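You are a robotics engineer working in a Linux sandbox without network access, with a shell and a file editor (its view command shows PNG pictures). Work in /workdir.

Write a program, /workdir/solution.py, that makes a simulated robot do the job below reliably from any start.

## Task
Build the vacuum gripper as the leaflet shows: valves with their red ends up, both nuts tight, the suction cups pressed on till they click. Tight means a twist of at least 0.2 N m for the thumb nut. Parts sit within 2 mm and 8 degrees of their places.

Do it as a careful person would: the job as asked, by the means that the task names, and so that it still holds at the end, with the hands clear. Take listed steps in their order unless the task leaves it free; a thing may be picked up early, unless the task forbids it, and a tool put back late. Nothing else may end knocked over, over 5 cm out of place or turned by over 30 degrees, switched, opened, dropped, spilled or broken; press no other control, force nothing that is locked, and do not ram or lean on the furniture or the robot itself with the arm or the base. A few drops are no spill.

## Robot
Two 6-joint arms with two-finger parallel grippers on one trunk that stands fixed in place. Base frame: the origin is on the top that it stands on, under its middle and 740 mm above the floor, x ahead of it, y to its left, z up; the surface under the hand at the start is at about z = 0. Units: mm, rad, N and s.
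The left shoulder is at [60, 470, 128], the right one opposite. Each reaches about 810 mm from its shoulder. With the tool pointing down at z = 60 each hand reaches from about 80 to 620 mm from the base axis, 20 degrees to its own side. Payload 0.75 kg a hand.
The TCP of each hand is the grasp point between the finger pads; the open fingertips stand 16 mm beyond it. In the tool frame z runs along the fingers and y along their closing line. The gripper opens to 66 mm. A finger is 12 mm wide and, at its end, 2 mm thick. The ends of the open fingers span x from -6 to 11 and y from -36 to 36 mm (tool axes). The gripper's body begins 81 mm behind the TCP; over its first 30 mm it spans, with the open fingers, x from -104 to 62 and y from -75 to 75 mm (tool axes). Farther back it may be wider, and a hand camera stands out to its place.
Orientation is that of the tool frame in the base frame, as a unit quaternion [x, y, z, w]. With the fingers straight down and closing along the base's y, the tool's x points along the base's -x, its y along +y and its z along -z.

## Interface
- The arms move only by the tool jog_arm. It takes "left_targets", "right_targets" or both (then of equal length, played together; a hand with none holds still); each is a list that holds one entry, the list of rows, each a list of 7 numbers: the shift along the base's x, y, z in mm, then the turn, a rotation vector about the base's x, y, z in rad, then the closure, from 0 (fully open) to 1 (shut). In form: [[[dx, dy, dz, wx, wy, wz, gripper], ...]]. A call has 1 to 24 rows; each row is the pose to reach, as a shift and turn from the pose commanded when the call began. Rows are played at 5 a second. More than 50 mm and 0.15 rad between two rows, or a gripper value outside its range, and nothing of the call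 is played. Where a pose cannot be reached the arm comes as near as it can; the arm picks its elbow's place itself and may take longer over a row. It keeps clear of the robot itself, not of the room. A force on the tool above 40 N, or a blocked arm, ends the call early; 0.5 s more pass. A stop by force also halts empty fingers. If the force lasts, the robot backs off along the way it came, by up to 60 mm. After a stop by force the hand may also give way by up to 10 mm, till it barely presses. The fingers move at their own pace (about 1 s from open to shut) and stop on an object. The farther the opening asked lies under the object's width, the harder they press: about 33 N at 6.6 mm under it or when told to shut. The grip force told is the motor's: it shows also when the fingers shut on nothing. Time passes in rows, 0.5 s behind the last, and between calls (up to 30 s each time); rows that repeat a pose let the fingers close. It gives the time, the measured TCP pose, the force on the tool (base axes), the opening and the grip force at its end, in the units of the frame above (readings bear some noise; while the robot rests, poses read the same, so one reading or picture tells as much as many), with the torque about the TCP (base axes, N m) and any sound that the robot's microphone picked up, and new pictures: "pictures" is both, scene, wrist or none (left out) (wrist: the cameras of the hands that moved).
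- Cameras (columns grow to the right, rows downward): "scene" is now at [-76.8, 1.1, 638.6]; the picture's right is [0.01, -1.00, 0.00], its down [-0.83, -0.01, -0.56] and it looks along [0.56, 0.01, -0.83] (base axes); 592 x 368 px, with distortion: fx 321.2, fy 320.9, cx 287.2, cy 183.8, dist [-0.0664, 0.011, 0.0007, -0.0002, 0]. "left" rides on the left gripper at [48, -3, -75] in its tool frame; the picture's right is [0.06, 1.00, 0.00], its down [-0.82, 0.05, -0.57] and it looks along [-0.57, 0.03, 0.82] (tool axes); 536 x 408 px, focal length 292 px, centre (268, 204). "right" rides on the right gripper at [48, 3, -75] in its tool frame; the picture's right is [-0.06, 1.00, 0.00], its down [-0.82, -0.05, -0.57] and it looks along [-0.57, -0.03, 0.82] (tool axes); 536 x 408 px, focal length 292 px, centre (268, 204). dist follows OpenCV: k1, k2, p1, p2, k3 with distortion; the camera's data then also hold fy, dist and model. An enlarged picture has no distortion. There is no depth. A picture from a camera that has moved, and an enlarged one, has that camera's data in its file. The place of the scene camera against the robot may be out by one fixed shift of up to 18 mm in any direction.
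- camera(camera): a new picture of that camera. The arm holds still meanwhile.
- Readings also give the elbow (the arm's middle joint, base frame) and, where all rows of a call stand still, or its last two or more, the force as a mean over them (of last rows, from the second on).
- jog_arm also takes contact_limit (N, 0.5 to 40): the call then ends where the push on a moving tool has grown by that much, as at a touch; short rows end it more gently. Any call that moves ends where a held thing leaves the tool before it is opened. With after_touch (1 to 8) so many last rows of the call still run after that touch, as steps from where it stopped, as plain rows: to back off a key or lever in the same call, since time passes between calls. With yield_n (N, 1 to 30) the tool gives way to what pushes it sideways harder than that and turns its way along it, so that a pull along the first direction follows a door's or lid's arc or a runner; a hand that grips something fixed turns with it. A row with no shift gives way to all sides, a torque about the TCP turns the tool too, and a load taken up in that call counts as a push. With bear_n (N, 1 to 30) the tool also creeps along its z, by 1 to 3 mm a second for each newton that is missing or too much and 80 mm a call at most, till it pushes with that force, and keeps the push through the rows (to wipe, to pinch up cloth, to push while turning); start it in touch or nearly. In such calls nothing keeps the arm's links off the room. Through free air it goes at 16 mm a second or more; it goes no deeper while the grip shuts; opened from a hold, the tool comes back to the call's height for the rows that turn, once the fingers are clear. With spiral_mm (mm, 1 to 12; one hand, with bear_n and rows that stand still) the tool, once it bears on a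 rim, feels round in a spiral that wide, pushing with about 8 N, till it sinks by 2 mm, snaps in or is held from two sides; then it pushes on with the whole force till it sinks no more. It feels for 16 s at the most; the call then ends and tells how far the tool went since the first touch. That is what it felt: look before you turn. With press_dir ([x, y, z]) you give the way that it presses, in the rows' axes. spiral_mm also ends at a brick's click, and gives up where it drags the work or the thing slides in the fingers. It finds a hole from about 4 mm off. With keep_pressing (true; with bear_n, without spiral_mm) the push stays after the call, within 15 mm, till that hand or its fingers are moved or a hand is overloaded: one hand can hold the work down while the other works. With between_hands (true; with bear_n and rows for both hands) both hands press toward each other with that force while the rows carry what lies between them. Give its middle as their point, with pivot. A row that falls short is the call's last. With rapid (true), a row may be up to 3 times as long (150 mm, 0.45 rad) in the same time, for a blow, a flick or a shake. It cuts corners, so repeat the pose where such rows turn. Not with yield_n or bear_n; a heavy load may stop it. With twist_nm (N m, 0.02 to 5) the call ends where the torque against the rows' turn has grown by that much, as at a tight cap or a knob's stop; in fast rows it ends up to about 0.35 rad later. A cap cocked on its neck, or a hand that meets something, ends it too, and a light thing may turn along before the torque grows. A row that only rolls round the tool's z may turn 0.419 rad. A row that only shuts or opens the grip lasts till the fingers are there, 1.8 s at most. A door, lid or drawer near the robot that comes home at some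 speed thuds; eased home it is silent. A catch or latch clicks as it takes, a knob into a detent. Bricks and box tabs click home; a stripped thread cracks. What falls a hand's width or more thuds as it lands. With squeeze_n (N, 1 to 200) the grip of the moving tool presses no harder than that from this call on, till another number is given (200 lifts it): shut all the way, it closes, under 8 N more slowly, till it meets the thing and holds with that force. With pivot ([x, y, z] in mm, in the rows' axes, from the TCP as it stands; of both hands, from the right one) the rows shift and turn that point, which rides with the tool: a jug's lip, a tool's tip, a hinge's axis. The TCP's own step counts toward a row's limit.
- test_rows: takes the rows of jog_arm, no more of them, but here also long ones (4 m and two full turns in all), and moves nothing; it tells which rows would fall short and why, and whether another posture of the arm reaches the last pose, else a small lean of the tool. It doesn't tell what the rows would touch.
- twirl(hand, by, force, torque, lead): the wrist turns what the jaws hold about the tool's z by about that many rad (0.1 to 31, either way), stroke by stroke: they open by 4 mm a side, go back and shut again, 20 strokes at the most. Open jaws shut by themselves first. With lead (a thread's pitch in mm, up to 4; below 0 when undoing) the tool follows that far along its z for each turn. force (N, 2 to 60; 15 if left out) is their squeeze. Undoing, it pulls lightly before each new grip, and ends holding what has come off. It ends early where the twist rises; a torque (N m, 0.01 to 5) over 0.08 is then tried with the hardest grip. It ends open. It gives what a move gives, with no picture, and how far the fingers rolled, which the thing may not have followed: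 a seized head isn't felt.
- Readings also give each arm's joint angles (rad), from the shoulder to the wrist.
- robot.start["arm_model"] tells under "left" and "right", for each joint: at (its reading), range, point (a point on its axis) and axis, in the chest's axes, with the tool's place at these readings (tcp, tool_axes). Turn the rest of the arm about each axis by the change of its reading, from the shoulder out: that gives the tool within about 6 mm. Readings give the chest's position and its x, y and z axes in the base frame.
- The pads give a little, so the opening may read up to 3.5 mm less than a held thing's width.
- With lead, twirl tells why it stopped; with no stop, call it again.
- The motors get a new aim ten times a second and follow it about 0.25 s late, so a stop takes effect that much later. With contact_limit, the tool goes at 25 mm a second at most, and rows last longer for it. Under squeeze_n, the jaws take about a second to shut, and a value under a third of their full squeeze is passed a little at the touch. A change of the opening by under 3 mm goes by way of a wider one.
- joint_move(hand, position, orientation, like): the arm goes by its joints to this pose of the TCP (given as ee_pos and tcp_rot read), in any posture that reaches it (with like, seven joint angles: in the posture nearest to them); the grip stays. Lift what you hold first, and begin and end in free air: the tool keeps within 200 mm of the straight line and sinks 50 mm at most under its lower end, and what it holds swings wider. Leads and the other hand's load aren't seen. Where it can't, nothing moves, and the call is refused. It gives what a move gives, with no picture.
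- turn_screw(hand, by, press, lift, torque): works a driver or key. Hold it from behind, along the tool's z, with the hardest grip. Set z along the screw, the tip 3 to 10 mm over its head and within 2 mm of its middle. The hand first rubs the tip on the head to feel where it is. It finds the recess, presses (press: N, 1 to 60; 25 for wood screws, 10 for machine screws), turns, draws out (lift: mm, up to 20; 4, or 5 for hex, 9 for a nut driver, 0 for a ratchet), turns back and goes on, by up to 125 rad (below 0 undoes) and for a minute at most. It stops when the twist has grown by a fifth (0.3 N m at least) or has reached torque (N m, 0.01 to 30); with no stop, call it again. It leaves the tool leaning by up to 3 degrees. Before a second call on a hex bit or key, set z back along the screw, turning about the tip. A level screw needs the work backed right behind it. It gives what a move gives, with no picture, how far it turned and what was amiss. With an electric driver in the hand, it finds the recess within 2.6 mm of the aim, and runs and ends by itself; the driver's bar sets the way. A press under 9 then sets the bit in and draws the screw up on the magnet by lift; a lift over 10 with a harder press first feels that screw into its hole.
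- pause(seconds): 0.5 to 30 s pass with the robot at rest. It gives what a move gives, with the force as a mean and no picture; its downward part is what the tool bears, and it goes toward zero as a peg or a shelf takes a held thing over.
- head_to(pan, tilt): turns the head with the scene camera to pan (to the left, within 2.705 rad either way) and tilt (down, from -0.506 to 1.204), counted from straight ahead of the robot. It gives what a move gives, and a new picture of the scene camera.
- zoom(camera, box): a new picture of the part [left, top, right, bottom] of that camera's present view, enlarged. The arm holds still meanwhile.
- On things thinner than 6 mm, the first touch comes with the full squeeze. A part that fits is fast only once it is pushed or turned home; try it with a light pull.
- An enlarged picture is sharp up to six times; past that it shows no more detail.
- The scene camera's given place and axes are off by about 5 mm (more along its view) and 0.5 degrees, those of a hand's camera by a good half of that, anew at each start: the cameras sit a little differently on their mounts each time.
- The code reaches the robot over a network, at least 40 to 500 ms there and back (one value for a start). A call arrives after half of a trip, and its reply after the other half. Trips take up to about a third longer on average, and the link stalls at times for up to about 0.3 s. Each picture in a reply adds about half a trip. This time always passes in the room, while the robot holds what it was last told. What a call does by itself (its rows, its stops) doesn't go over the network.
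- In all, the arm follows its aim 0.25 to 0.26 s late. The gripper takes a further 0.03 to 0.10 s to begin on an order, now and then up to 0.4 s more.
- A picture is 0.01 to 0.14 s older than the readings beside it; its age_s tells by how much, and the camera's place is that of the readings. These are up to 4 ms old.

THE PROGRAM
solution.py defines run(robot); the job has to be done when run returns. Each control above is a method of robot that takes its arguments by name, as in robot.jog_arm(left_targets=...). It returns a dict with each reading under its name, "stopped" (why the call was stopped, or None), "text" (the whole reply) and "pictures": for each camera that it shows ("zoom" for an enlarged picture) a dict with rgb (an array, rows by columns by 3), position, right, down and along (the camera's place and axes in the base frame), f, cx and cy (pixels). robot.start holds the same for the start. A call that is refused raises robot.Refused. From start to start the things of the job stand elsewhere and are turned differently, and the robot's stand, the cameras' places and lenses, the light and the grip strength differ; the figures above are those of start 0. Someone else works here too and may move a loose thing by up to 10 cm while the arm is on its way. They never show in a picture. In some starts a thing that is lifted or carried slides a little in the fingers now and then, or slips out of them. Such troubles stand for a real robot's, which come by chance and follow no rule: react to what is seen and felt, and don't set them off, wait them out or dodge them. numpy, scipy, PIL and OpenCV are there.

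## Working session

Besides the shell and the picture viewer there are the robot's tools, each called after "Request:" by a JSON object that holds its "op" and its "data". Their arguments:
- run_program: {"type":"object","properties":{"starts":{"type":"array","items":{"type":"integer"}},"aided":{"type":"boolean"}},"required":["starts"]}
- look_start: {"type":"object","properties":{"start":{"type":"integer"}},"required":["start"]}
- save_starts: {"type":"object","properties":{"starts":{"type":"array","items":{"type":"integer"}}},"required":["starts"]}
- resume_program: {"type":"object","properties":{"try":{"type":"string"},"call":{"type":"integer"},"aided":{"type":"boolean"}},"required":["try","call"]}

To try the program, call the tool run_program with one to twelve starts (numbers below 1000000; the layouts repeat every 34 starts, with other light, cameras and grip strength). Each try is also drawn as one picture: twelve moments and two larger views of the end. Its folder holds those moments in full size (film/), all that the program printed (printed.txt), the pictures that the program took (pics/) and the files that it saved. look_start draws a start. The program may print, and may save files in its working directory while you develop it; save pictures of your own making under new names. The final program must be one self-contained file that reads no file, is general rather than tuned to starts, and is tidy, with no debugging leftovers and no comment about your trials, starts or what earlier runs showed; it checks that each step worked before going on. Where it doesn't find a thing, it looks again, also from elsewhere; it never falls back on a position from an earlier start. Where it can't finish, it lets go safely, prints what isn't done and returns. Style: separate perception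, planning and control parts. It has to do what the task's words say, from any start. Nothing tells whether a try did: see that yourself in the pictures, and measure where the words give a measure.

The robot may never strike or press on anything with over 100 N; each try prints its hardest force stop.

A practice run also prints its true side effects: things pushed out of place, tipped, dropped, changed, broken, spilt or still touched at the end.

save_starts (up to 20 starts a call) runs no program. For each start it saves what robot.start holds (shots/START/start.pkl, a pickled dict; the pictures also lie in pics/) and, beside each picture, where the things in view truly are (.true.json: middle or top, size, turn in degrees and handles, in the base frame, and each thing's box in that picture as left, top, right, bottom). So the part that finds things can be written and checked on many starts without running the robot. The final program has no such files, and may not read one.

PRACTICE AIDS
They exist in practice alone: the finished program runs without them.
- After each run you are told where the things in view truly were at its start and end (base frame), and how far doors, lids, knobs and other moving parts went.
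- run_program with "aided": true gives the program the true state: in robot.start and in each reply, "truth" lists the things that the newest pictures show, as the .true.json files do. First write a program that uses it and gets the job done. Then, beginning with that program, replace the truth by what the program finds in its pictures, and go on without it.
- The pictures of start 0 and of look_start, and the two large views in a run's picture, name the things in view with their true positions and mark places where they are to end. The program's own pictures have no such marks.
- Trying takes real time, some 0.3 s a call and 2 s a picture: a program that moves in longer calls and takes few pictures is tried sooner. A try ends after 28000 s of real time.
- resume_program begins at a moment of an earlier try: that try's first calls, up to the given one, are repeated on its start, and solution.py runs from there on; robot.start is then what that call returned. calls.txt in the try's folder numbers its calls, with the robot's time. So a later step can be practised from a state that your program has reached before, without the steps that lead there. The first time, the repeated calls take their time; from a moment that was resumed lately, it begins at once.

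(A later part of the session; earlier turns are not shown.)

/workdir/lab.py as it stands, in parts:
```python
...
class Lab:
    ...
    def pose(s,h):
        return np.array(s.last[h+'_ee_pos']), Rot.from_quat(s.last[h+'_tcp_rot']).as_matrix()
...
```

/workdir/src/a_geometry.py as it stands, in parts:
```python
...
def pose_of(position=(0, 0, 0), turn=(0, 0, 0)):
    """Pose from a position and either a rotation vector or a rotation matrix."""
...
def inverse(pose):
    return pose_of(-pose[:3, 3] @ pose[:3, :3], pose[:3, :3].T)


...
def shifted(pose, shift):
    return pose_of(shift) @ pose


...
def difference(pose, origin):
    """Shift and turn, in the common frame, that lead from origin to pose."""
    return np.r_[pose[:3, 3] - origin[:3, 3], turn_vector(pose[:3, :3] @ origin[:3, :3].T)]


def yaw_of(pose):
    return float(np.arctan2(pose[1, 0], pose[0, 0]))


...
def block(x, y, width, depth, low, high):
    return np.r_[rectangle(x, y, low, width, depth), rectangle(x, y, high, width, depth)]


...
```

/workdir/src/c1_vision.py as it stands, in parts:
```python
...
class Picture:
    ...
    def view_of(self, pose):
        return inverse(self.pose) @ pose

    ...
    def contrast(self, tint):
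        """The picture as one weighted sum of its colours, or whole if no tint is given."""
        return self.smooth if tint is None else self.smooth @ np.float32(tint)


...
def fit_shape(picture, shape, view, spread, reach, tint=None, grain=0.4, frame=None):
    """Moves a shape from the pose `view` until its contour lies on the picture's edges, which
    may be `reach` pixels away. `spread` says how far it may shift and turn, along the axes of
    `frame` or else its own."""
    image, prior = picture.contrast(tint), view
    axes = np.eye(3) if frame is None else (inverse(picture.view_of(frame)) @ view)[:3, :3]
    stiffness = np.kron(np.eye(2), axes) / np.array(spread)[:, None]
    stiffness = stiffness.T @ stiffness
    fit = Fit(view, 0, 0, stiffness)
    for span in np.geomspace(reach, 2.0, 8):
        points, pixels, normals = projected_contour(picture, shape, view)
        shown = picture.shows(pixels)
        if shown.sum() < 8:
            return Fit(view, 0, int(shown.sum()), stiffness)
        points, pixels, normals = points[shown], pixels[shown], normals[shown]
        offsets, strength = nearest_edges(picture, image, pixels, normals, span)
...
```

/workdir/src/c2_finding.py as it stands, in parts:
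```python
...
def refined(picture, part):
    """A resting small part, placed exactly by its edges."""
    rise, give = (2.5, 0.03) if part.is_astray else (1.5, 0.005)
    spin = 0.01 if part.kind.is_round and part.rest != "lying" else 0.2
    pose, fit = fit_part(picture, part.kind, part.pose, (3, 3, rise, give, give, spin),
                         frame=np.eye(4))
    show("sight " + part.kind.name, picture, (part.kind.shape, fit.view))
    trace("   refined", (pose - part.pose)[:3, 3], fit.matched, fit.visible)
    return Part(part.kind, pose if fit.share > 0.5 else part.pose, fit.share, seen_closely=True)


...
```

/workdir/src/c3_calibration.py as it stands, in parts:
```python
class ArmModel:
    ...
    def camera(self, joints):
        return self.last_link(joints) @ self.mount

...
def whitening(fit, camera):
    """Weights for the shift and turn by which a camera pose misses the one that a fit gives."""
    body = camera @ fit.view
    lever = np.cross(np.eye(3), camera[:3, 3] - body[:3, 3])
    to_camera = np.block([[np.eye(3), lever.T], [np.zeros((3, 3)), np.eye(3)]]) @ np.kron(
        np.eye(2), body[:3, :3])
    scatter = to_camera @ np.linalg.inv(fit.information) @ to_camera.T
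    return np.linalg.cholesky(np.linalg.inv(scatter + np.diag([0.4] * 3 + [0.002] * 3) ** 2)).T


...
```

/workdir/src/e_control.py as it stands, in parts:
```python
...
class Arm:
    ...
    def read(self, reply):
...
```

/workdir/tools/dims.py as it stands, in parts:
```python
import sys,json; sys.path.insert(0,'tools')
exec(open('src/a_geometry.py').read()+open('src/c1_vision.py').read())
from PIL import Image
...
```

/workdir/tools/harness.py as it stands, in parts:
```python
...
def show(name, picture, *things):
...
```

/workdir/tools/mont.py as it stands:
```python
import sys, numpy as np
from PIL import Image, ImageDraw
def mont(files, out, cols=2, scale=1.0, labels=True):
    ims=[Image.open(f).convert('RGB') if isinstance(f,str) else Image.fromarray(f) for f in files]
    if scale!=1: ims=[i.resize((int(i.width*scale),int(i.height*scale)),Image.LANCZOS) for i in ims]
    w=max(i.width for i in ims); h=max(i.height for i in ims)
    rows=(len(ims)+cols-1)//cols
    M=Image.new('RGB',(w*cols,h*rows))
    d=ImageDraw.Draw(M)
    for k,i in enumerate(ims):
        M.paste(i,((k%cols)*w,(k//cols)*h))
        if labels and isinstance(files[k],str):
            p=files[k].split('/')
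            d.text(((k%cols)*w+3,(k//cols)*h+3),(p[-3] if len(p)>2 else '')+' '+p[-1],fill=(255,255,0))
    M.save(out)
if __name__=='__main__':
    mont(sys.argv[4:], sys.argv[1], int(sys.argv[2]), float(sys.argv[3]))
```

```bash
cd /workdir && cat src/f_job.py tools/harness.py tools/dev.py
```

```text
class Assembler:
    """Carries out the leaflet's steps, and picks up the thread again after a setback."""
    MOST_SETBACKS = 8       # for one seat
    MOST_ACTIONS = 45       # for one seat
    MOST_TRIES = 5          # to seat a part in one hold
    TIGHT = 0.3             # N m, beyond the wrist's friction
    NUT_OPENING = NUT.widths[0] + 11

    def __init__(self, robot):
        self.robot = robot
        self.cell = Cell(robot)
        self.layout = self.cell.layout
        self.in_doubt = True        # whether the layout has to be surveyed anew
        self.slack_nuts = []        # the arm and the seat of each nut that isn't tight yet
        self.last_seen = None       # where a part was when it was last at hand

    def run(self):
        progress, actions, setbacks = 0, 0, 0
        while self.undone() and actions < self.MOST_ACTIONS and setbacks < self.MOST_SETBACKS:
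            try:
                self.act()
            except (Setback, self.robot.Refused) as trouble:
                print(f"Setback: {trouble}")
                trace("SETBACK", trouble, [(t["name"], t["centre"], t["tilt"]) for t in NOW["truth"] or [] if t["tilt"] > 10])
                self.in_doubt, setbacks = True, setbacks + 1
            actions += 1
            if len(self.layout.filled) > progress:
                progress, actions, setbacks = len(self.layout.filled), 0, 0
            checkpoint(self)
        self.leave()
        print("Not done: " + ", ".join(self.undone()) if self.undone() else "The gripper is built.")

    def undone(self):
        return (["tightening a nut"] * len(self.slack_nuts)
                + [seat.kind.name for seat in self.layout.open_seats()])

    def act(self):
        """Does the next thing that is due."""
        for arm in self.cell.arms.values():
            self.check_grip(arm)
        carrier = next((arm for arm in self.cell.arms.values() if arm.load), None)
        if self.in_doubt:
            self.cell.survey()
            self.in_doubt = False
        elif carrier:
            self.deliver(carrier)
        elif self.slack_nuts:
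            self.screw_down(*self.slack_nuts[0])
        else:
            self.fetch(self.layout.open_seats()[0].kind)

    def leave(self):
        """Puts down what is still in a hand, and takes the hands away."""
        for arm in self.cell.arms.values():
            for _ in range(4):
                try:
                    self.check_grip(arm)
                    if arm.load:
                        arm.load.may_seat = False
                        self.deliver(arm)
                    else:
                        self.cell.park(arm)
                except (Setback, self.robot.Refused) as trouble:
                    print(f"Setback: {trouble}")

    def check_grip(self, arm):
        """Notices a part that has left the fingers or shifted in them, and opens empty fingers."""
        load = arm.load
        if load and arm.opening < 2.5:
            print(f"Setback: a {load.part.kind.name} has slipped out of the {arm.name} hand")
            trace("LOST", load.part.kind.name, arm.tool[:3, 3])
            arm.load, self.last_seen, self.in_doubt = None, arm.tool[:3, 3], True
        elif load and abs(arm.opening - load.opening) > 2.0:
            load.may_seat = False
        if arm.load is None and arm.closure == 1:
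            arm.open_to(arm.opening + 12)

    # ---- taking a part

    def fetch(self, kind):
        """Goes for a part of a kind. If it isn't as it was last seen, that is only noted."""
        cell, layout = self.cell, self.layout
        parts = [part for part in layout.loose if part.kind is kind]
        if not parts:
            return cell.search(kind, layout.assembly[:3, 3] if self.last_seen is None
                               else self.last_seen)
        for part in parts:
            if kind in SMALL_KINDS and part.is_astray and not part.seen_closely:
                self.last_seen = part.middle
                return cell.inspect(part, cell.view_of(part.middle, part.middle[2] + 65))
        plan = plan_next_pickup(cell.models, layout, kind)
        arm, self.last_seen = cell.arms[plan.arm], plan.part.middle
        trace("FETCH", kind.name, plan.arm, "tilt %.0f" % np.degrees(plan.hold.tilt), plan.hold.width, plan.part.rest, plan.part.middle.round(), "seat", plan.seat.pose[:2, 3])
        arm.set_opening(FULL_OPENING)
        cell.travel(arm, shifted(plan.source @ plan.hold.tool, HOVER * UP))
        part = cell.inspect(plan.part, arm.look())
        source = min(like_poses(kind, part.pose),
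                     key=lambda pose: length(difference(pose, plan.source)[3:]))
        change = difference(source, plan.source)
        trace("   seen", change * [1, 1, 1, 57, 57, 57], part.rest, part.score)
        if length(change[:3]) < 8 and length(change[3:]) < 0.25:
            self.take(arm, part, source, plan.hold, plan.seat)

    def take(self, arm, part, source, hold, seat):
        kind, goal = part.kind, source @ hold.tool
        arm.set_opening(hold.width + 2 * FINGER_GAP)
        arm.move(shifted(goal, 20 * UP))
        arm.settle(shifted(goal, 20 * UP), 1.5, 4.0)
        arm.move(goal, 8.0)
        arm.settle(goal, 1.0 if kind is NUT else 1.5, 1.2)
        x, _, z, _, turn, _ = difference(inverse(arm.tool) @ goal, np.eye(4))
        if arm.height_over(goal) > 4 or not arm.grip(kind.squeeze, hold.width):
            raise Setback(f"the fingers don't get hold of a {kind.name}")
        trace("   gripped", arm.opening, np.array([x, z, turn * 57]))
        self.layout.loose.remove(part)
        held = pose_of((x, 0, z), (0, turn, 0)) @ inverse(hold.tool)
        arm.load = Load(Part(kind, source), seat, held, hold.width, arm.opening)
        if kind not in SMALL_KINDS:
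            arm.rise(30, 8.0)
            self.cell.locate_assembly(self.cell.close_up(), self.layout.assembly[:3, 3])

    # ---- putting it in its place

    def deliver(self, arm):
        """Takes the part in a hand to its seat or, if the hold won't do for that, to the bench.
        If the pictures there call for more than a small correction, that is only noted."""
        cell, layout, load = self.cell, self.layout, arm.load
        kind = load.part.kind
        load.tries += 1
        load.may_seat &= load.tries <= self.MOST_TRIES
        to_seat, target = plan_placing(cell.models, arm.name, layout, load.part, load.hold,
                                       load.seat, arm.joints[5], load.may_seat)
        seat = load.seat if to_seat else None
        planned = target @ inverse(load.held)
        trace("DELIVER", kind.name, "seat" if seat else "bench", target[:3, 3].round(), "lean %.0f" % np.degrees(lean_of(target)), "tool %.0f" % (180 - np.degrees(lean_of(planned))), load.tries)
        cell.travel(arm, shifted(planned, (seat.entry + 13 if seat else 25) * UP))
        picture = arm.look()
        held = find_held(picture, kind, arm.tool, load.held)
        load.held = load.held if held is None else held
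        if arm.opening < 2.5:
            return
        if seat and kind in SMALL_KINDS:
            picture.cover(kind.shape, arm.tool @ load.held, 4)
            target = shifted(target, cell.locate_assembly(picture, target[:3, 3]))
        goal = target @ inverse(load.held)
        change = difference(goal, planned)
        if load.tries < 2 * self.MOST_TRIES and (length(change[:3]) > 5 or length(change[3:]) > 0.07):
            return
        if seat is None:
            self.put_down(arm, goal, target)
        elif kind is NUT:
            self.start_nut(arm, goal, seat)
        elif kind in (LARGE_CUP, SMALL_CUP):
            self.press_on(arm, goal, seat)
        elif kind in SMALL_KINDS:
            self.insert(arm, goal, seat)
        else:
            self.lay_on(arm, target, seat)

    def let_go(self, arm):
        load, arm.load = arm.load, None
        self.last_seen = arm.tool[:3, 3]
        arm.open_to(max(load.width, arm.opening) + 2 * RELEASE_GAP)
        arm.rise(HOVER)

    def put_down(self, arm, goal, target):
        kind = arm.load.part.kind
        arm.settle(shifted(goal, 12 * UP), 2.0, 3.0)
        arm.lower(goal, 5.0, 0.0, 2)
        self.let_go(arm)
        self.layout.loose.append(Part(kind, target))

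    def insert(self, arm, goal, seat):
        """Lowers a cartridge or a valve into its pocket."""
        arm.settle(shifted(goal, (seat.entry + 4) * UP))
        if arm.lower(goal, 4.0, 0.8, 2) < seat.entry / 2:
            self.let_go(arm)
            self.confirm(arm, seat)

    def press_on(self, arm, goal, seat):
        """Presses a cup onto its nipple until it clicks."""
        arm.settle(shifted(goal, (seat.entry + 4) * UP))
        arm.lower(goal, 3.0, -5.0, 3)
        if arm.clicked:
            self.let_go(arm)
            self.confirm(arm, seat)

    def lay_on(self, arm, target, seat):
        """Lays the gasket or the plate over the studs, by the scene camera."""
        load = arm.load
        for _ in range(2):
            arm.settle(shifted(target @ inverse(load.held), (seat.entry + 5) * UP))
            pose = find_layer(self.cell.close_up(), seat.kind, arm.tool @ load.held)
            if pose is None:
                raise Setback(f"the {seat.kind.name} isn't to be seen over the housing")
            load.held = inverse(arm.tool) @ pose
        goal = target @ inverse(load.held)
        arm.settle(shifted(goal, (seat.entry + 4) * UP))
        if arm.lower(goal, 5.0, 0.8, 2) < seat.entry / 2:
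            self.let_go(arm)
            self.confirm(arm, seat)

    def confirm(self, arm, seat):
        """Counts a seat as filled once a picture shows its part in it."""
        pose = self.layout.assembly @ seat.pose
        if seat.kind in SMALL_KINDS:
            seated = shows_seated(arm.look(), seat, self.layout) or shows_seated(
                self.cell.view_of(pose[:3, 3], pose[2, 3] + 90), seat, self.layout)
        else:
            seated = shows_seated(self.cell.close_up(), seat, self.layout)
        trace("   seated", seated, truth_near(Part(seat.kind, pose)))
        if not seated:
            raise Setback(f"a {seat.kind.name} isn't in its place")
        self.layout.filled.append(seat)

    # ---- the nuts

    def stroke_at(self, arm, seat):
        stroke = plan_stroke(arm.model, nut_grip(self.layout, seat), self.layout.obstacles())
        if stroke is None:
            raise Setback("there is no room to turn a nut")
        return stroke

    def start_nut(self, arm, goal, seat):
        """Sets a nut on its stud and gives it its first turn under a light push."""
        stroke = self.stroke_at(arm, seat)
        arm.settle(shifted(goal, (seat.entry + 4) * UP))
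        arm.move(shifted(goal, (seat.entry - 1.5) * UP), 3.0)
        trace("   nut set", difference(arm.tool, goal)[:3], arm.reply[arm.name + "_ft_force"], stroke.first, stroke.last)
        arm.load = None
        self.slack_nuts.append((arm, seat))
        arm.roll(stroke.last - arm.joints[5], goal[:3, 3] + (seat.entry - 4) * UP)
        arm.open_to(self.NUT_OPENING)

    def screw_down(self, arm, seat):
        """Runs a nut down in fast strokes with a light grip, then pulls it tight."""
        if length(arm.tool[:3, 3] - nut_grip(self.layout, seat)) > 12:
            arm.set_opening(self.NUT_OPENING)
            self.cell.travel(arm, shifted(self.stroke_at(arm, seat).tool, HOVER * UP))
            self.cell.locate_assembly(arm.look(), nut_grip(self.layout, seat))
            arm.settle(self.stroke_at(arm, seat).tool, 1.5)
        stroke, centre = self.stroke_at(arm, seat), nut_grip(self.layout, seat)
        friction, turned = [0.05], 0.0
        while turned < 65:
            arm.roll(stroke.first - arm.joints[5], centre)
            trace("   back", arm.tool[:3, 3] - centre, "lean %.1f" % (180 - np.degrees(lean_of(arm.tool))))
            if not arm.grip(15, NUT.widths[0]):
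                break
            stopped = arm.roll(stroke.last - arm.joints[5], centre - 2 * UP, twist_nm=0.12)
            turned += arm.joints[5] - stroke.first
            twist = arm.twist
            trace("   forth", arm.tool[:3, 3] - centre, "lean %.1f" % (180 - np.degrees(lean_of(arm.tool))), "turned %.1f twist %.2f" % (turned, twist), arm.reply[arm.name + "_ft_force"], arm.opening)
            arm.open_to(self.NUT_OPENING)
            if not stopped and twist < np.median(friction) + 0.12:
                friction.append(twist)
            elif self.pull_tight(arm, stroke, float(np.median(friction))):
                self.slack_nuts.pop(0)
                arm.rise(HOVER)
                return self.confirm(arm, seat)
            else:
                turned += 2.0
        self.slack_nuts.pop(0)
        raise Setback("a nut hasn't gone down its stud")

    def pull_tight(self, arm, stroke, friction):
        """Turns a nut in small steps with the hardest grip. Tells whether it has become tight."""
        start = max(stroke.first, min(arm.joints[5], stroke.last - 1.6))
        arm.settle(stroke.tool @ upright(0, 0, 0, start - stroke.first), 1.2)
        arm.grip(200, NUT.widths[0])
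        twists, tight = [0.0], False
        while not tight and arm.joints[5] < stroke.last and (len(twists) < 9 or max(twists) > 0.08):
            if arm.jog([np.r_[0, 0, 0, 0.07 * arm.command[:3, 2]]]):
                break
            twists.append(arm.twist - friction)
            held = np.minimum(twists[1:], twists[:-1])
            slips = held.argmax() < len(held) - 4
            tight = held.max() > self.TIGHT - (0.07 if slips else 0.02)
        trace("   tighten", np.array(twists), friction, tight)
        arm.open_to(self.NUT_OPENING)
        return tight


def run(robot):
    Assembler(robot).run()


# ---- development harness
import os, pickle, time, traceback
np.set_printoptions(precision=2, suppress=True, linewidth=220)
LOG = open("log.txt", "w")
NOW = {"t": 0.0, "calls": 0, "truth": None, "pics": 0}


def trace(*what):
    print("%6.1f #%d" % (NOW["t"], NOW["calls"]), *[round(x, 2) if isinstance(x, float) else x for x in what], file=LOG, flush=True)


def show(name, picture, *things):
    im = picture.rgb.copy()
    for k, (shape, view) in enumerate(things):
        _, px, _ = projected_contour(picture, shape, view)
        for (u, v), ok in zip(px, picture.shows(px)):
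            if ok:
                im[int(v), int(u)] = [(255, 255, 0), (0, 255, 0), (255, 0, 255)][k % 3]
    cv2.imwrite("o_%04d_%s.jpg" % (NOW["calls"], name.replace(" ", "_")), im[..., ::-1], [cv2.IMWRITE_JPEG_QUALITY, 92])


class Counting:
    def __init__(self, robot):
        self._robot, self.start, self.Refused = robot, robot.start, robot.Refused

    def __getattr__(self, name):
        def call(**kw):
            r = getattr(self._robot, name)(**kw)
            NOW["calls"] += 1
            NOW["t"] = r.get("time_s", NOW["t"])
            NOW["truth"] = r.get("truth", NOW["truth"])
            extra = [l for l in r["text"].split("\n") if not l.startswith(("stops so far", "left_", "right_", "time_s", "chest", "head pan", "left joints", "right joints"))]
            if name not in ("camera", "zoom") and (extra or r["stopped"]):
                trace("   [%s]" % name, r["stopped"], " | ".join(extra)[:400])
            return r
        return call


Picture.__getstate__ = lambda s: {k: v for k, v in s.__dict__.items() if k not in ("rgb", "smooth", "shades", "covered")}
Picture.__copy__ = lambda s: (lambda p: (p.__dict__.update(s.__dict__), p)[1])(Picture.__new__(Picture))


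class Saver(pickle.Pickler):
    def persistent_id(self, o):
        if isinstance(o, Counting): return "robot"
        if isinstance(o, Kind): return "kind:" + o.name
        if isinstance(o, Seat) and o in SEATS: return "seat:%d" % SEATS.index(o)
        if isinstance(o, type) and o.__name__ in globals() and globals()[o.__name__] is o and o.__module__ == Part.__module__: return "class:" + o.__name__


def checkpoint(obj):
    with open("state_%d.pkl" % NOW["calls"], "wb") as f:
        Saver(f).dump((obj, NOW["calls"]))


def restore(path, robot):
    class Loader(pickle.Unpickler):
        def persistent_load(self, p):
            if p == "robot": return robot
            if p.startswith("seat:"): return SEATS[int(p[5:])]
            if p.startswith("class:"): return globals()[p[6:]]
            return next(k for k in globals().values() if isinstance(k, Kind) and k.name == p[5:])
    obj, NOW["calls"] = Loader(open(path, "rb")).load()
    return obj


def truth_near(part):
    c = part.middle
    t = min(NOW["truth"] or [], key=lambda t: length(np.array(t["centre"]) - c), default=None)
    return None if t is None else (t["name"][:9], (np.array(t["centre"]) - c).round(1).tolist(), t["tilt"])
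import sys,json,pickle,glob,time; sys.path.insert(0,'tools')
exec(''.join(open(f).read() for f in sorted(glob.glob('src/*.py'))))
trace=lambda *a:0; show=lambda *a:0
from PIL import Image
from mont import mont
np.set_printoptions(precision=2,suppress=True,linewidth=200)
def data(f):
    d=json.load(open(f.replace('.png','.json'))); d['rgb']=np.array(Image.open(f).convert('RGB')); return d
def load(f): return Picture(data(f))
def overlay(p,shape,view,col=(255,255,0),im=None,r=0):
    im=p.rgb.copy() if im is None else im
    _,px,n=projected_contour(p,shape,view)
    for (u,v),ok in zip(px,p.shows(px)):
        if ok: cv2.circle(im,(int(u),int(v)),r,col,-1)
    return im
def true_pose(t):
    y=np.radians(t['yaw']); P=upright(*t['centre'][:2],t['foot_top_z'][0],y)
    return P@pose_of((0,-10,0)) if t['name']=='gripper housing' else P
```

```bash
cd /workdir && grep -v "lower\|back \|forth\|assembly" runs/021_start3/log.txt | awk '$2>="#170"' | sed -n '/gasket/,$p' | cut -c1-220 | head -60; ls runs/021_start3 | grep -i "gasket\|layer"
```

```text
 239.6 #177 FETCH gasket left tilt 0 20 upright [211. 345.  16.] seat [0. 0.]
 243.7 #179    refined 211 214
 243.7 #179    seen [-1.16  0.29  0.35  0.13  0.17 -0.05] upright 0.99
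 247.4 #182    gripped 19.5 [-0.21  0.22  0.09]
 248.8 #184 DELIVER gasket seat [275.  59.  30.] lean 0 tool 0 1
 253.2 #186    held gasket [ -1.21   0.14  -0.85   0.02 -12.46  -0.31] 64 109
 253.2 #186 DELIVER gasket seat [275.  59.  30.] lean 0 tool 12 2
 255.4 #188    held gasket [-0.01  0.01  0.12  0.09 -0.53 -0.09] 66 109
 258.2 #192    layer [-0.48 -0.34 -0.82 -0.88 -0.08  1.42] 94 329
 258.2 #192 SETBACK the gasket isn't to be seen over the housing []
 263.7 #197 survey cup98 thu90 thu82 lar97 lar93 lar92 lar92 sma83 sma73 2 4
 263.7 #197 DELIVER gasket seat [274.  59.  30.] lean 0 tool 13 3
 270.6 #199    held gasket [-0.01 -0.03 -0.03  0.1   0.35 -0.24] 64 109
 272.6 #202    layer [ 0.4  -0.73 -0.11 -0.57 -0.38  2.6 ] 149 321
 272.6 #202 SETBACK the gasket isn't to be seen over the housing []
 278.1 #207 survey cup98 thu91 thu82 lar97 lar93 lar92 lar91 sma83 sma74 2 4
 278.1 #207 DELIVER gasket seat [274.  59.  30.] lean 0 tool 13 4
 285.2 #209    held gasket [-0.03  0.05 -0.09  0.01  0.32 -0.06] 68 108
 287.2 #212    layer [ 0.35 -0.43 -0.72 -0.81 -0.49  2.05] 137 323
 287.2 #212 SETBACK the gasket isn't to be seen over the housing []
 292.7 #217 survey cup98 thu89 thu81 lar97 lar93 lar92 lar91 sma83 sma74 2 4
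 292.7 #217 DELIVER gasket seat [274.  59.  30.] lean 0 tool 12 5
 299.8 #219    held gasket [-0.05  0.    0.01  0.05  0.22 -0.05] 67 108
 302.5 #223    layer [ 0.39 -0.53 -0.53 -0.61 -0.36  2.06] 154 323
 302.5 #223 SETBACK the gasket isn't to be seen over the housing []
 308.1 #228 survey cup98 thu90 thu81 lar97 lar93 lar92 lar91 sma83 sma73 2 4
 308.1 #228 DELIVER gasket bench [210. 345.  15.] lean 0 tool 12 6
 314.5 #230    held gasket [ 2.72 -0.01  5.35  0.03 13.44  0.01] 23 104
 322.9 #237 FETCH gasket left tilt 0 20 upright [210. 345.  16.] seat [0. 0.]
 324.9 #239    refined 112 271
 324.9 #239 SETBACK a gasket isn't where it was seen [('fiber gasket', [224.0, 353.0, 47.0], 24)]
 328.6 #244 survey gas71 cup98 thu89 thu81 lar97 lar93 lar92 lar91 sma83 sma73 2 4
 328.6 #244 SETBACK no hand can take the gasket where it is [('fiber gasket', [223.0, 354.0, 48.0], 25)]
 328.6 #248 survey cup98 thu87 thu81 lar97 lar93 lar93 lar91 sma83 sma73 2 4
 400.9 #279 SETBACK no hand can take the gasket where it is [('fiber gasket', [226.0, 352.0, 47.0], 25)]
 404.1 #284 survey gas70 cup98 thu89 thu79 lar97 lar93 lar92 lar92 sma83 sma74 2 4
 404.1 #284 SETBACK no hand can take the gasket where it is [('fiber gasket', [227.0, 352.0, 47.0], 25)]
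 404.1 #284 END ['gasket', 'cup plate', 'thumb nut', 'thumb nut', 'large cup', 'large cup', 'large cup', 'large cup', 'small cup', 'small cup'] cpu 33.02
o_0179_sight_gasket.jpg
o_0186_held_gasket.jpg
o_0188_held_gasket.jpg
o_0192_layer.jpg
o_0199_held_gasket.jpg
o_0202_layer.jpg
o_0209_held_gasket.jpg
o_0212_layer.jpg
o_0219_held_gasket.jpg
o_0223_layer.jpg
o_0230_held_gasket.jpg
o_0239_sight_gasket.jpg
```

```bash
cd /workdir && python tools/mont.py v/a.png 2 1.0 runs/021_start3/o_0186_held_gasket.jpg runs/021_start3/o_0192_layer.jpg runs/021_start3/o_0176_sight_gasket.jpg 2>&1 | tail -1; ls runs/021_start3/o_01[6-9]*
```

```text
FileNotFoundError: [Errno 2] No such file or directory: 'runs/021_start3/o_0176_sight_gasket.jpg'
runs/021_start3/o_0160_seated_valve.jpg
runs/021_start3/o_0162_sight_valve.jpg
runs/021_start3/o_0169_assembly.jpg
runs/021_start3/o_0169_held_valve.jpg
runs/021_start3/o_0177_seated_valve.jpg
runs/021_start3/o_0179_sight_gasket.jpg
runs/021_start3/o_0184_assembly.jpg
runs/021_start3/o_0186_held_gasket.jpg
runs/021_start3/o_0188_held_gasket.jpg
runs/021_start3/o_0192_layer.jpg
runs/021_start3/o_0197_survey.jpg
runs/021_start3/o_0199_held_gasket.jpg
```

```bash
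cd /workdir && cat tools/mont.py; python tools/mont.py v/a.png 2 1.2 runs/021_start3/o_0179_sight_gasket.jpg runs/021_start3/o_0186_held_gasket.jpg runs/021_start3/o_0184_assembly.jpg runs/021_start3/o_0202_layer.jpg 2>&1 | tail -1
```

```text
import sys, numpy as np
from PIL import Image, ImageDraw
def mont(files, out, cols=2, scale=1.0, labels=True):
    ims=[Image.open(f).convert('RGB') if isinstance(f,str) else Image.fromarray(f) for f in files]
    if scale!=1: ims=[i.resize((int(i.width*scale),int(i.height*scale)),Image.LANCZOS) for i in ims]
    w=max(i.width for i in ims); h=max(i.height for i in ims)
    rows=(len(ims)+cols-1)//cols
    M=Image.new('RGB',(w*cols,h*rows))
    d=ImageDraw.Draw(M)
    for k,i in enumerate(ims):
        M.paste(i,((k%cols)*w,(k//cols)*h))
        if labels and isinstance(files[k],str):
            p=files[k].split('/')
            d.text(((k%cols)*w+3,(k//cols)*h+3),(p[-3] if len(p)>2 else '')+' '+p[-1],fill=(255,255,0))
    M.save(out)
if __name__=='__main__':
    mont(sys.argv[4:], sys.argv[1], int(sys.argv[2]), float(sys.argv[3]))
```

View /workdir/v/a.png

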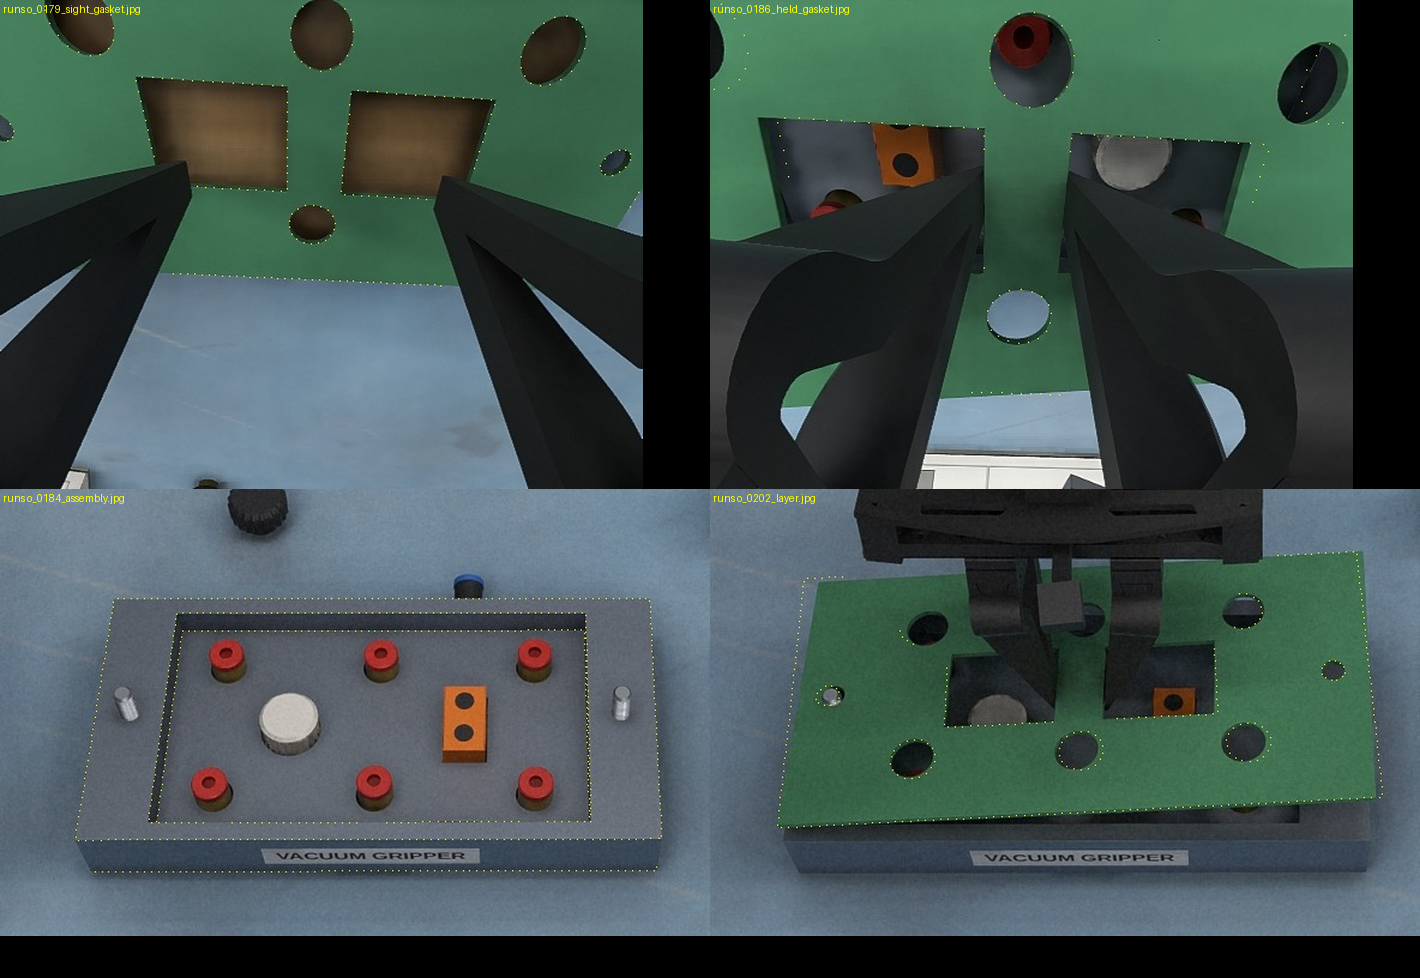

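```bash
cd /workdir && ls runs/021_start3/ | grep -v "^o_\|^state" ; ls runs/021_start3/film runs/021_start3/pics | head -40; sed -n 178,190p runs/021_start3/calls.txt | cut -c1-250; ls runs/021_start3/pics | sed -n '/^18[0-9]/p'
```

```text
calls.txt
film
film.png
log.txt
pics
printed.txt
solution.py
runs/021_start3/film:
00_0s.png
01_26s.png
02_52s.png
03_84s.png
04_102s.png
05_128s.png
06_154s.png
07_191s.png
08_225s.png
09_285s.png
10_335s.png
11_405s.png

runs/021_start3/pics:
000_left.json
000_left.png
000_right.json
000_right.png
000_scene.json
000_scene.png
001_scene.json
001_scene.png
005_zoom.json
005_zoom.png
006_zoom.json
006_zoom.png
007_zoom.json
007_zoom.png
008_zoom.json
008_zoom.png
010_left.json
010_left.png
013_left.json
013_left.png
015_left.json
015_left.png
018_left.json
018_left.png
020_left.json
178 243.7 s jog_arm
179 243.8 s camera
180 244.9 s jog_arm
181 246.0 s jog_arm
182 247.4 s jog_arm
183 248.8 s jog_arm
184 248.8 s zoom
185 253.2 s jog_arm
186 253.2 s camera
187 255.4 s jog_arm
188 255.5 s camera
189 256.6 s jog_arm
190 257.4 s jog_arm
186_left.json
186_left.png
188_left.json
188_left.png
```

```bash
cd /workdir && awk '{n=substr($2,2)+0} n>=400' runs/021_start5/log.txt | grep -v "lower\|back \|forth\|assembly\|refined" | cut -c1-200 | head -150
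```

```text
 785.9 #402    gripped 37.8 [0.19 0.23 0.04]
 785.9 #402 DELIVER large cup seat [201. -61.  42.] lean 0 tool 0 1
 790.9 #404    held large cup [-0.76 -0.15 -2.44  0.    0.17  0.  ] 86 102
 802.1 #411    [jog_arm] None heard: snap
 805.2 #414    in seat [-0.06  0.01 -0.15  0.52  0.04  0.03] 146 146
 805.2 #414    seated True ('check val', [-4.0, 1.7, -43.0], 0)
 805.2 #414 FETCH large cup right tilt 0 41.8 upright [ 367. -317.   18.] seat [68. 32.]
 812.1 #416    seen [ 1.67  0.66 -0.71 -0.01  0.04 -0.01] upright 1.0
 819.5 #420    gripped 38.6 [ 0.43 -0.06  0.07]
 819.5 #420 DELIVER large cup seat [265. -60.  42.] lean 0 tool 0 1
 823.7 #422    held large cup [-5.57  0.2   5.03  0.04 -7.13  0.  ] 59 109
 838.1 #432 DELIVER large cup seat [265. -60.  42.] lean 0 tool 0 2
 839.3 #434    held large cup [-5.79  0.21  5.15  0.04 -7.53  0.  ] 51 109
 852.6 #443 DELIVER large cup seat [264. -61.  42.] lean 0 tool 0 3
 853.8 #445    held large cup [-5.8   0.24  5.31  0.06 -7.55  0.  ] 48 109
 865.4 #453 DELIVER large cup seat [264. -61.  42.] lean 0 tool 0 4
 866.6 #455    held large cup [-4.63  0.34  4.35  0.09 -7.39  0.01] 42 108
 879.7 #464 DELIVER large cup seat [265. -60.  42.] lean 0 tool 0 5
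 880.9 #466    held large cup [-4.23  0.26  4.35  0.07 -8.04  0.  ] 37 109
 890.2 #472 DELIVER large cup bench [ 390. -250.    0.] lean 0 tool 0 6
 894.1 #474    held large cup [-4.69  0.22  6.34  0.07 -8.51  0.01] 29 111
 903.6 #480 FETCH large cup right tilt 8 41.8 upright [ 390. -250.   18.] seat [-68. -32.]
 905.1 #482    seen [-8.51  1.53 -0.65  0.03  0.03 -0.  ] upright 1.0
 905.1 #482 FETCH large cup right tilt 8 41.8 upright [ 381. -248.   17.] seat [-68. -32.]
 907.7 #484    seen [ 0.02  0.19 -0.31 -0.   -0.05  0.01] upright 0.99
 914.1 #487    gripped 37.5 [ 0.34 -0.03 -0.  ]
 914.1 #487 DELIVER large cup seat [203.  76.  42.] lean 0 tool 8 1
 918.7 #489    held large cup [-7.05  0.22  3.48  0.04 -8.42 -0.  ] 35 104
 931.0 #497 DELIVER large cup seat [201.  76.  42.] lean 0 tool 8 2
 932.3 #499    held large cup [ -9.21   0.16   5.23   0.05 -10.58  -0.  ] 42 98
 941.9 #505 DELIVER large cup seat [201.  76.  42.] lean 0 tool 8 3
 943.0 #507    held large cup [-7.76  0.19  4.13  0.04 -8.99 -0.  ] 39 104
 954.9 #515 DELIVER large cup seat [201.  76.  42.] lean 0 tool 8 4
 956.3 #517    held large cup [-8.72  0.18  6.05  0.04 -9.13 -0.  ] 38 105
 968.0 #525 DELIVER large cup seat [201.  76.  42.] lean 0 tool 8 5
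 969.4 #527    held large cup [-9.03  0.13  7.08  0.04 -8.69 -0.  ] 35 106
 982.6 #536 DELIVER large cup bench [ 90. 100.   0.] lean 0 tool 8 6
 985.9 #538    held large cup [-9.4   0.15  7.87  0.05 -9.74 -0.01] 35 103
 995.6 #544 FETCH large cup right tilt 32 41.8 lying [ 423. -348.   14.] seat [68. 32.]
1001.6 #546    seen [-1.19 -0.12  0.59 -0.22  0.15  0.25] lying 0.96
1008.5 #550    gripped 40.5 [-0.86 -0.69 -0.01]
1008.5 #550 DELIVER large cup seat [264. -61.  42.] lean 0 tool 32 1
1018.2 #553    held large cup [-0.11 -0.03  0.76 -0.01  0.01 -0.  ] 103 111
1025.8 #558    [jog_arm] None heard: snap
1029.1 #561    in seat [ 0.29  0.05 -1.32  0.08  0.04 -0.06] 146 146
1029.1 #561    seated True ('large suc', [-4.0, 0.9, 0.0], 0)
1029.1 #561 FETCH large cup left tilt 0 41.8 upright [ 90. 100.  18.] seat [-68. -32.]
1043.9 #565    seen [-5.36 -2.33  0.21 -0.01 -0.02 -0.02] upright 0.99
1052.3 #570    gripped 38.6 [ 0.9  -0.22 -0.21]
1052.3 #570 DELIVER large cup seat [201.  77.  42.] lean 0 tool 0 1
1057.8 #572    held large cup [ 0.31  0.03  0.38 -0.01  0.05 -0.  ] 88 100
1070.4 #581    [jog_arm] None heard: snap
1073.8 #584    in seat [-0.36  0.23 -1.17 -0.07 -0.19 -0.04] 141 146
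1073.8 #584    seated True ('large suc', [-5.2, 2.2, 0.0], 0)
1073.8 #584 FETCH small cup right tilt 8 31.6 upright [388.  -5.  16.] seat [  0. -32.]
1084.1 #587    seen [ 0.32 -0.39 -0.67  0.07 -0.04 -0.  ] upright 0.93
1097.2 #596    gripped 29.4 [-0.67 -1.22 -0.09]
1097.2 #596 DELIVER small cup seat [202.   8.  42.] lean 0 tool 8 1
1100.8 #598    held small cup [-0.08 -0.09  0.62 -0.04 -0.21  0.01] 72 94
1110.7 #604 DELIVER small cup seat [201.   9.  42.] lean 0 tool 8 2
1112.0 #606    held small cup [-6.77  0.19  8.84  0.03 -6.8  -0.  ] 17 87
1125.2 #615 DELIVER small cup seat [201.   8.  42.] lean 0 tool 8 3
1126.5 #617    held small cup [-6.15  0.47  9.62  0.08 -2.87 -0.01] 28 94
1136.0 #623 DELIVER small cup seat [201.   8.  42.] lean 0 tool 8 4
1137.2 #625    held small cup [-6.33  0.27  9.17  0.06 -5.51 -0.  ] 22 86
1146.5 #631 DELIVER small cup seat [201.   9.  42.] lean 0 tool 8 5
1148.0 #633    held small cup [-6.42  0.24  9.11  0.04 -6.03 -0.  ] 26 88
1160.2 #641 DELIVER small cup bench [ 90. 100.   0.] lean 0 tool 8 6
1163.9 #643    held small cup [-6.49  0.25  9.2   0.05 -5.73 -0.  ] 25 86
1174.5 #650 FETCH small cup left tilt 0 31.6 upright [ 90. 100.  16.] seat [ 0. 32.]
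1185.3 #653    seen [-7.65  2.83  0.49 -0.01 -0.01  0.01] upright 0.96
1185.3 #653 FETCH small cup left tilt 0 31.6 upright [ 82. 103.  16.] seat [ 0. 32.]
1189.3 #655    seen [-0.03  0.27 -0.04  0.01  0.02 -0.01] upright 0.96
1198.5 #661    gripped 30.5 [0.73 0.76 0.14]
1198.5 #661 DELIVER small cup seat [265.   8.  42.] lean 0 tool 0 1
1202.1 #663    held small cup [ 0.26 -0.07  1.27 -0.   -0.41 -0.  ] 63 79
1215.3 #672    [jog_arm] None heard: snap
1219.3 #675    in seat [-0.4   0.28  0.28 -0.09 -0.26  0.01] 108 114
1219.3 #675    seated True ('cup plate', [-37.0, 2.1, -13.0], 0)
1219.3 #675 FETCH small cup right tilt 0 31.6 upright [ 433. -172.   16.] seat [  0. -32.]
1229.3 #678    seen [ 0.95 -0.36 -0.78  0.02  0.01  0.  ] upright 1.0
1234.6 #681    gripped 30.5 [ 0.74 -0.24 -0.04]
1234.6 #681 DELIVER small cup seat [201.   7.  42.] lean 0 tool 0 1
1239.4 #683    held small cup [-1.14 -0.14  0.4  -0.02 -0.92  0.  ] 67 82
1252.5 #692    [jog_arm] None heard: snap
1255.5 #695    in seat [ 0.41 -0.94  0.08  0.4   0.2   0.01] 109 109
1255.5 #695    seated True ('cup plate', [27.4, 0.3, -13.0], 0)
1261.2 #696 END [] cpu 47.95
```

```bash
cd /workdir && d=runs/021_start5; python tools/mont.py v/a.png 3 0.9 $d/o_0404_held_large_cup.jpg $d/o_0422_held_large_cup.jpg $d/o_0489_held_large_cup.jpg $d/o_0553_held_large_cup.jpg $d/o_0598_held_small_cup.jpg $d/o_0606_held_small_cup.jpg; awk '{n=substr($2,2)+0} n>=598 && n<=606' $d/log.txt | cut -c1-200;  awk '{n=substr($2,2)+0} n>=414 && n<=434' $d/log.txt | cut -c1-200
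```

```text
1100.8 #598    held small cup [-0.08 -0.09  0.62 -0.04 -0.21  0.01] 72 94
1100.8 #598    assembly [-0.56  0.72  0.19] 0.18 71 76
1106.4 #601      lower [ 0.4  -0.26 10.72] [0.8, -0.4, 6.7] 27.8 0
1107.8 #602      lower [ 0.98  1.05 10.31] [0.6, 1.9, 11.7] 27.8 1
1109.3 #603      lower [ 1.23  1.48 10.08] [0.9, 2.6, 13.4] 27.8 2
1110.7 #604      lower [ 1.15  1.52 10.22] [-1.3, -2.5, 8.9] 27.8 3
1110.7 #604 DELIVER small cup seat [201.   9.  42.] lean 0 tool 8 2
1112.0 #606    held small cup [-6.77  0.19  8.84  0.03 -6.8  -0.  ] 17 87
1112.0 #606    assembly [ 0.11 -0.31 -0.59] 0.11 43 50
 805.2 #414    in seat [-0.06  0.01 -0.15  0.52  0.04  0.03] 146 146
 805.2 #414    seated True ('check val', [-4.0, 1.7, -43.0], 0)
 805.2 #414 FETCH large cup right tilt 0 41.8 upright [ 367. -317.   18.] seat [68. 32.]
 812.1 #416    refined [ 1.16  0.63 -0.71] 146 146
 812.1 #416    seen [ 1.67  0.66 -0.71 -0.01  0.04 -0.01] upright 1.0
 819.5 #420    gripped 38.6 [ 0.43 -0.06  0.07]
 819.5 #420 DELIVER large cup seat [265. -60.  42.] lean 0 tool 0 1
 823.7 #422    held large cup [-5.57  0.2   5.03  0.04 -7.13  0.  ] 59 109
 823.7 #422    assembly [-0.26  0.41  0.14] -0.31 66 75
 832.5 #428      lower [ 0.06  0.27 12.05] [0.4, 2.2, 0.6] 37.8 0
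 833.9 #429      lower [-0.13  0.49  9.71] [0.2, 0.3, 0.4] 37.8 0
 835.3 #430      lower [0.17 0.45 9.53] [-0.3, 0.7, 9.8] 37.8 1
 836.7 #431      lower [0.51 0.47 9.34] [0.3, 2.0, 12.3] 37.8 2
 838.1 #432      lower [0.98 0.41 9.3 ] [0.3, -0.7, 11.8] 37.8 3
 838.1 #432 DELIVER large cup seat [265. -60.  42.] lean 0 tool 0 2
 839.3 #434    held large cup [-5.79  0.21  5.15  0.04 -7.53  0.  ] 51 109
 839.3 #434    assembly [-0.27 -0.85 -0.34] 0.02 71 73
```

View /workdir/v/a.png

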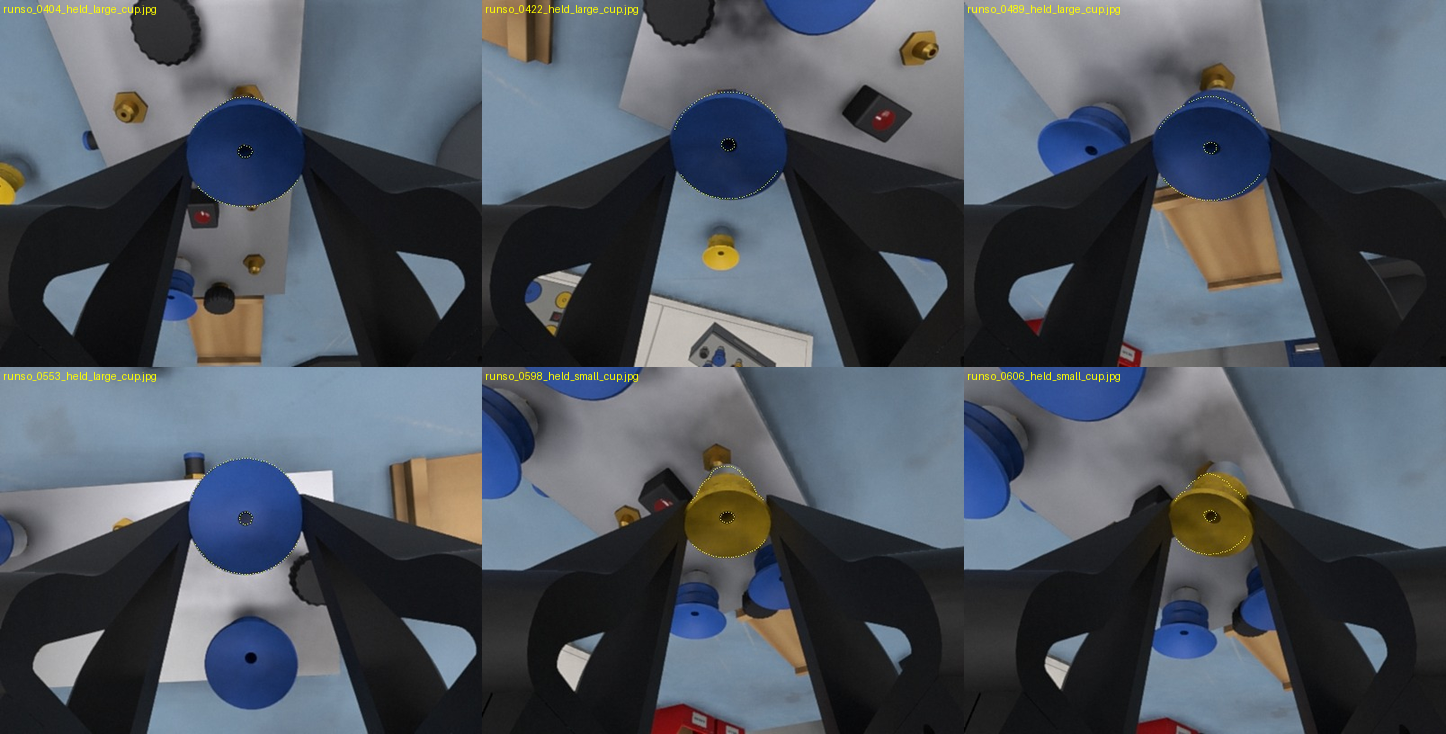

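```bash
cd /workdir && cat tools/dims2.py | head -40; cat runs/021_start5/pics/422_right.json | head -c 900; ls runs/021_start5/state_* | wc -l; ls runs/021_start5/state_4*
```

```text
import os; os.chdir('/workdir')
exec(open('tools/dev.py').read())
os.chdir('/tmp'); exec(open('/workdir/tools/harness.py').read()); os.chdir('/workdir')
def hand_pictures(run, cell):
    for f in sorted(glob.glob(f'runs/{run}/pics/*.png')):
        name=f.split('_')[-1][:-4]
        if name not in cell.arms: continue
        p=load(f); m=cell.arms[name].model
        j=m.kinematics.solve(p.read_pose@inverse(m.read_mount))
        if j is None: continue
        p.pose=m.camera(j); yield f,p,m.tool(j)
if __name__=='__main__':
  out=[]
  for run,st in (('008_start1','008_start1'),('008_start6','008_start6'),('019_start1','008_start1')):
    cell=restore(f"runs/{st}/state_29.pkl",None)
    for f,p,tool in hand_pictures(run,cell):
        if tool[2,3]>100: continue
        p.cover(Shape(whole_fingers(66)),tool,4)
        for kind in (EJECTOR,VALVE,LARGE_CUP,SMALL_CUP):
            for part in find_small(p,kind):
                if length(part.middle[:2]-tool[:2,3])<45 and part.score>.7:
                    fit=fit_shape(p,kind.shape,p.view_of(part.pose),np.array([3,3,1,1e-4,1e-4,.2]),kind.tint,5)
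                    P=p.pose@fit.view
                    # dark spots on top
                    m=p.mask_of(kind.shape,fit.view); m=cv2.erode(m,np.ones((7,7)))
                    g=p.contrast(kind.tint); top=np.percentile(g[m>0],70)
                    n,lab,stt,c=cv2.connectedComponentsWithStats(((g<(top+g[m>0].min())/2)&(m>0)).astype(np.uint8))
                    eye=inverse(fit.view)[:3,3]
                    res=[]
                    for k in range(1,n):
                        if stt[k,4]<25: continue
                        a=carry(inverse(P),p.on_level(c[k]+.5,P[2,3]+kind.height))
                        d=(a-eye)/(eye[2]-a[2]); t=-(a[:2]@d[:2])/(d[:2]@d[:2])
                        res.append((a[:2].round(1).tolist(),'r',round(np.sqrt(stt[k,4]/np.pi/ (eye-a)[2]*length(eye-a))*carry(fit.view,a)[2]**1.5/length(eye-a)**.5/p.f,2),'depth',round(t,1)))
                    print(f[-22:],kind.name,P[2,3].round(1),fit.matched,fit.visible,res)
66
runs/021_start5/state_40.pkl
runs/021_start5/state_402.pkl
runs/021_start5/state_414.pkl
runs/021_start5/state_42.pkl
runs/021_start5/state_420.pkl
runs/021_start5/state_432.pkl
runs/021_start5/state_443.pkl
runs/021_start5/state_453.pkl
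runs/021_start5/state_464.pkl
runs/021_start5/state_472.pkl
runs/021_start5/state_480.pkl
runs/021_start5/state_482.pkl
runs/021_start5/state_487.pkl
runs/021_start5/state_497.pklcat: runs/021_start5/pics/422_right.json: No such file or directory
```

```bash
cd /workdir && python - <<'E'
import re
p='src/c1_vision.py'; s=open(p).read()
old=s[s.index('    may be `reach` pixels away. `spread`'):s.index('    stiffness = stiffness.T @ stiffness')]
new='''    may be `reach` pixels away. `spread` says how far it may shift along, and turn about, the
    axes of `frame` or else its own."""
    image, prior = picture.contrast(tint), view
    own = np.eye(4) if frame is None else inverse(picture.view_of(frame)) @ view
    stiffness = motion_map(own) / np.array(spread)[:, None]
'''
s=s.replace(old,new)
open(p,'w').write(s)
p='src/a_geometry.py'; s=open(p).read()
s=s.replace('''def yaw_of(pose):''','''def motion_map(pose):
    """Takes a small shift and turn of a body, in its own frame, into the frame of its pose."""
    turn, lever = pose[:3, :3], np.cross(np.eye(3), pose[:3, 3])
    return np.block([[turn, lever @ turn], [np.zeros((3, 3)), turn]])


def yaw_of(pose):''')
open(p,'w').write(s)
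p='src/c3_calibration.py'; s=open(p).read()
old=s[s.index('    body = camera @ fit.view'):s.index('    scatter = to_camera')]
s=s.replace(old,'    to_camera = motion_map(shifted(camera @ fit.view, -camera[:3, 3]))\n')
open(p,'w').write(s)
p='src/c2_finding.py'; s=open(p).read()
s=s.replace("frame=np.eye(4))\n    show(\"sight","frame=pose_of(part.pose[:3, 3]))\n    show(\"sight")
open(p,'w').write(s)
E
cat > /tmp/t.py <<'E'
exec(open('tools/dev.py').read())
P=pose_of((10,20,30),(0.3,-0.2,0.5)); d=np.array([.1,.2,.3,.004,.002,-.003])
Q=P@pose_of(d[:3],d[3:])@inverse(P)
print(difference(Q,np.eye(4))*100, motion_map(P)@d*100)
body=P; camera=pose_of((50,-20,100))
lever = np.cross(np.eye(3), camera[:3, 3] - body[:3, 3])
old = np.block([[np.eye(3), lever.T], [np.zeros((3, 3)), np.eye(3)]]) @ np.kron(np.eye(2), body[:3, :3])
print(abs(old-motion_map(shifted(body,-camera[:3,3]))).max())
E
python /tmp/t.py; ls runs/021_start5/pics | grep -v json | sed -n '/^4[0-9][0-9]_/p' | tr '\n' ' '
```

```text
[-20.68  20.89  34.27   0.28   0.44  -0.13] [-20.68  20.88  34.22   0.28   0.44  -0.13]
0.0
406_left.png 410_right.png 412_zoom.png 413_zoom.png 414_zoom.png 415_zoom.png 417_right.png 421_left.png 431_left.png 444_left.png 448_right.png 453_right.png 463_right.png 465_right.png 472_right.png 484_right.png 495_right.png 
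```

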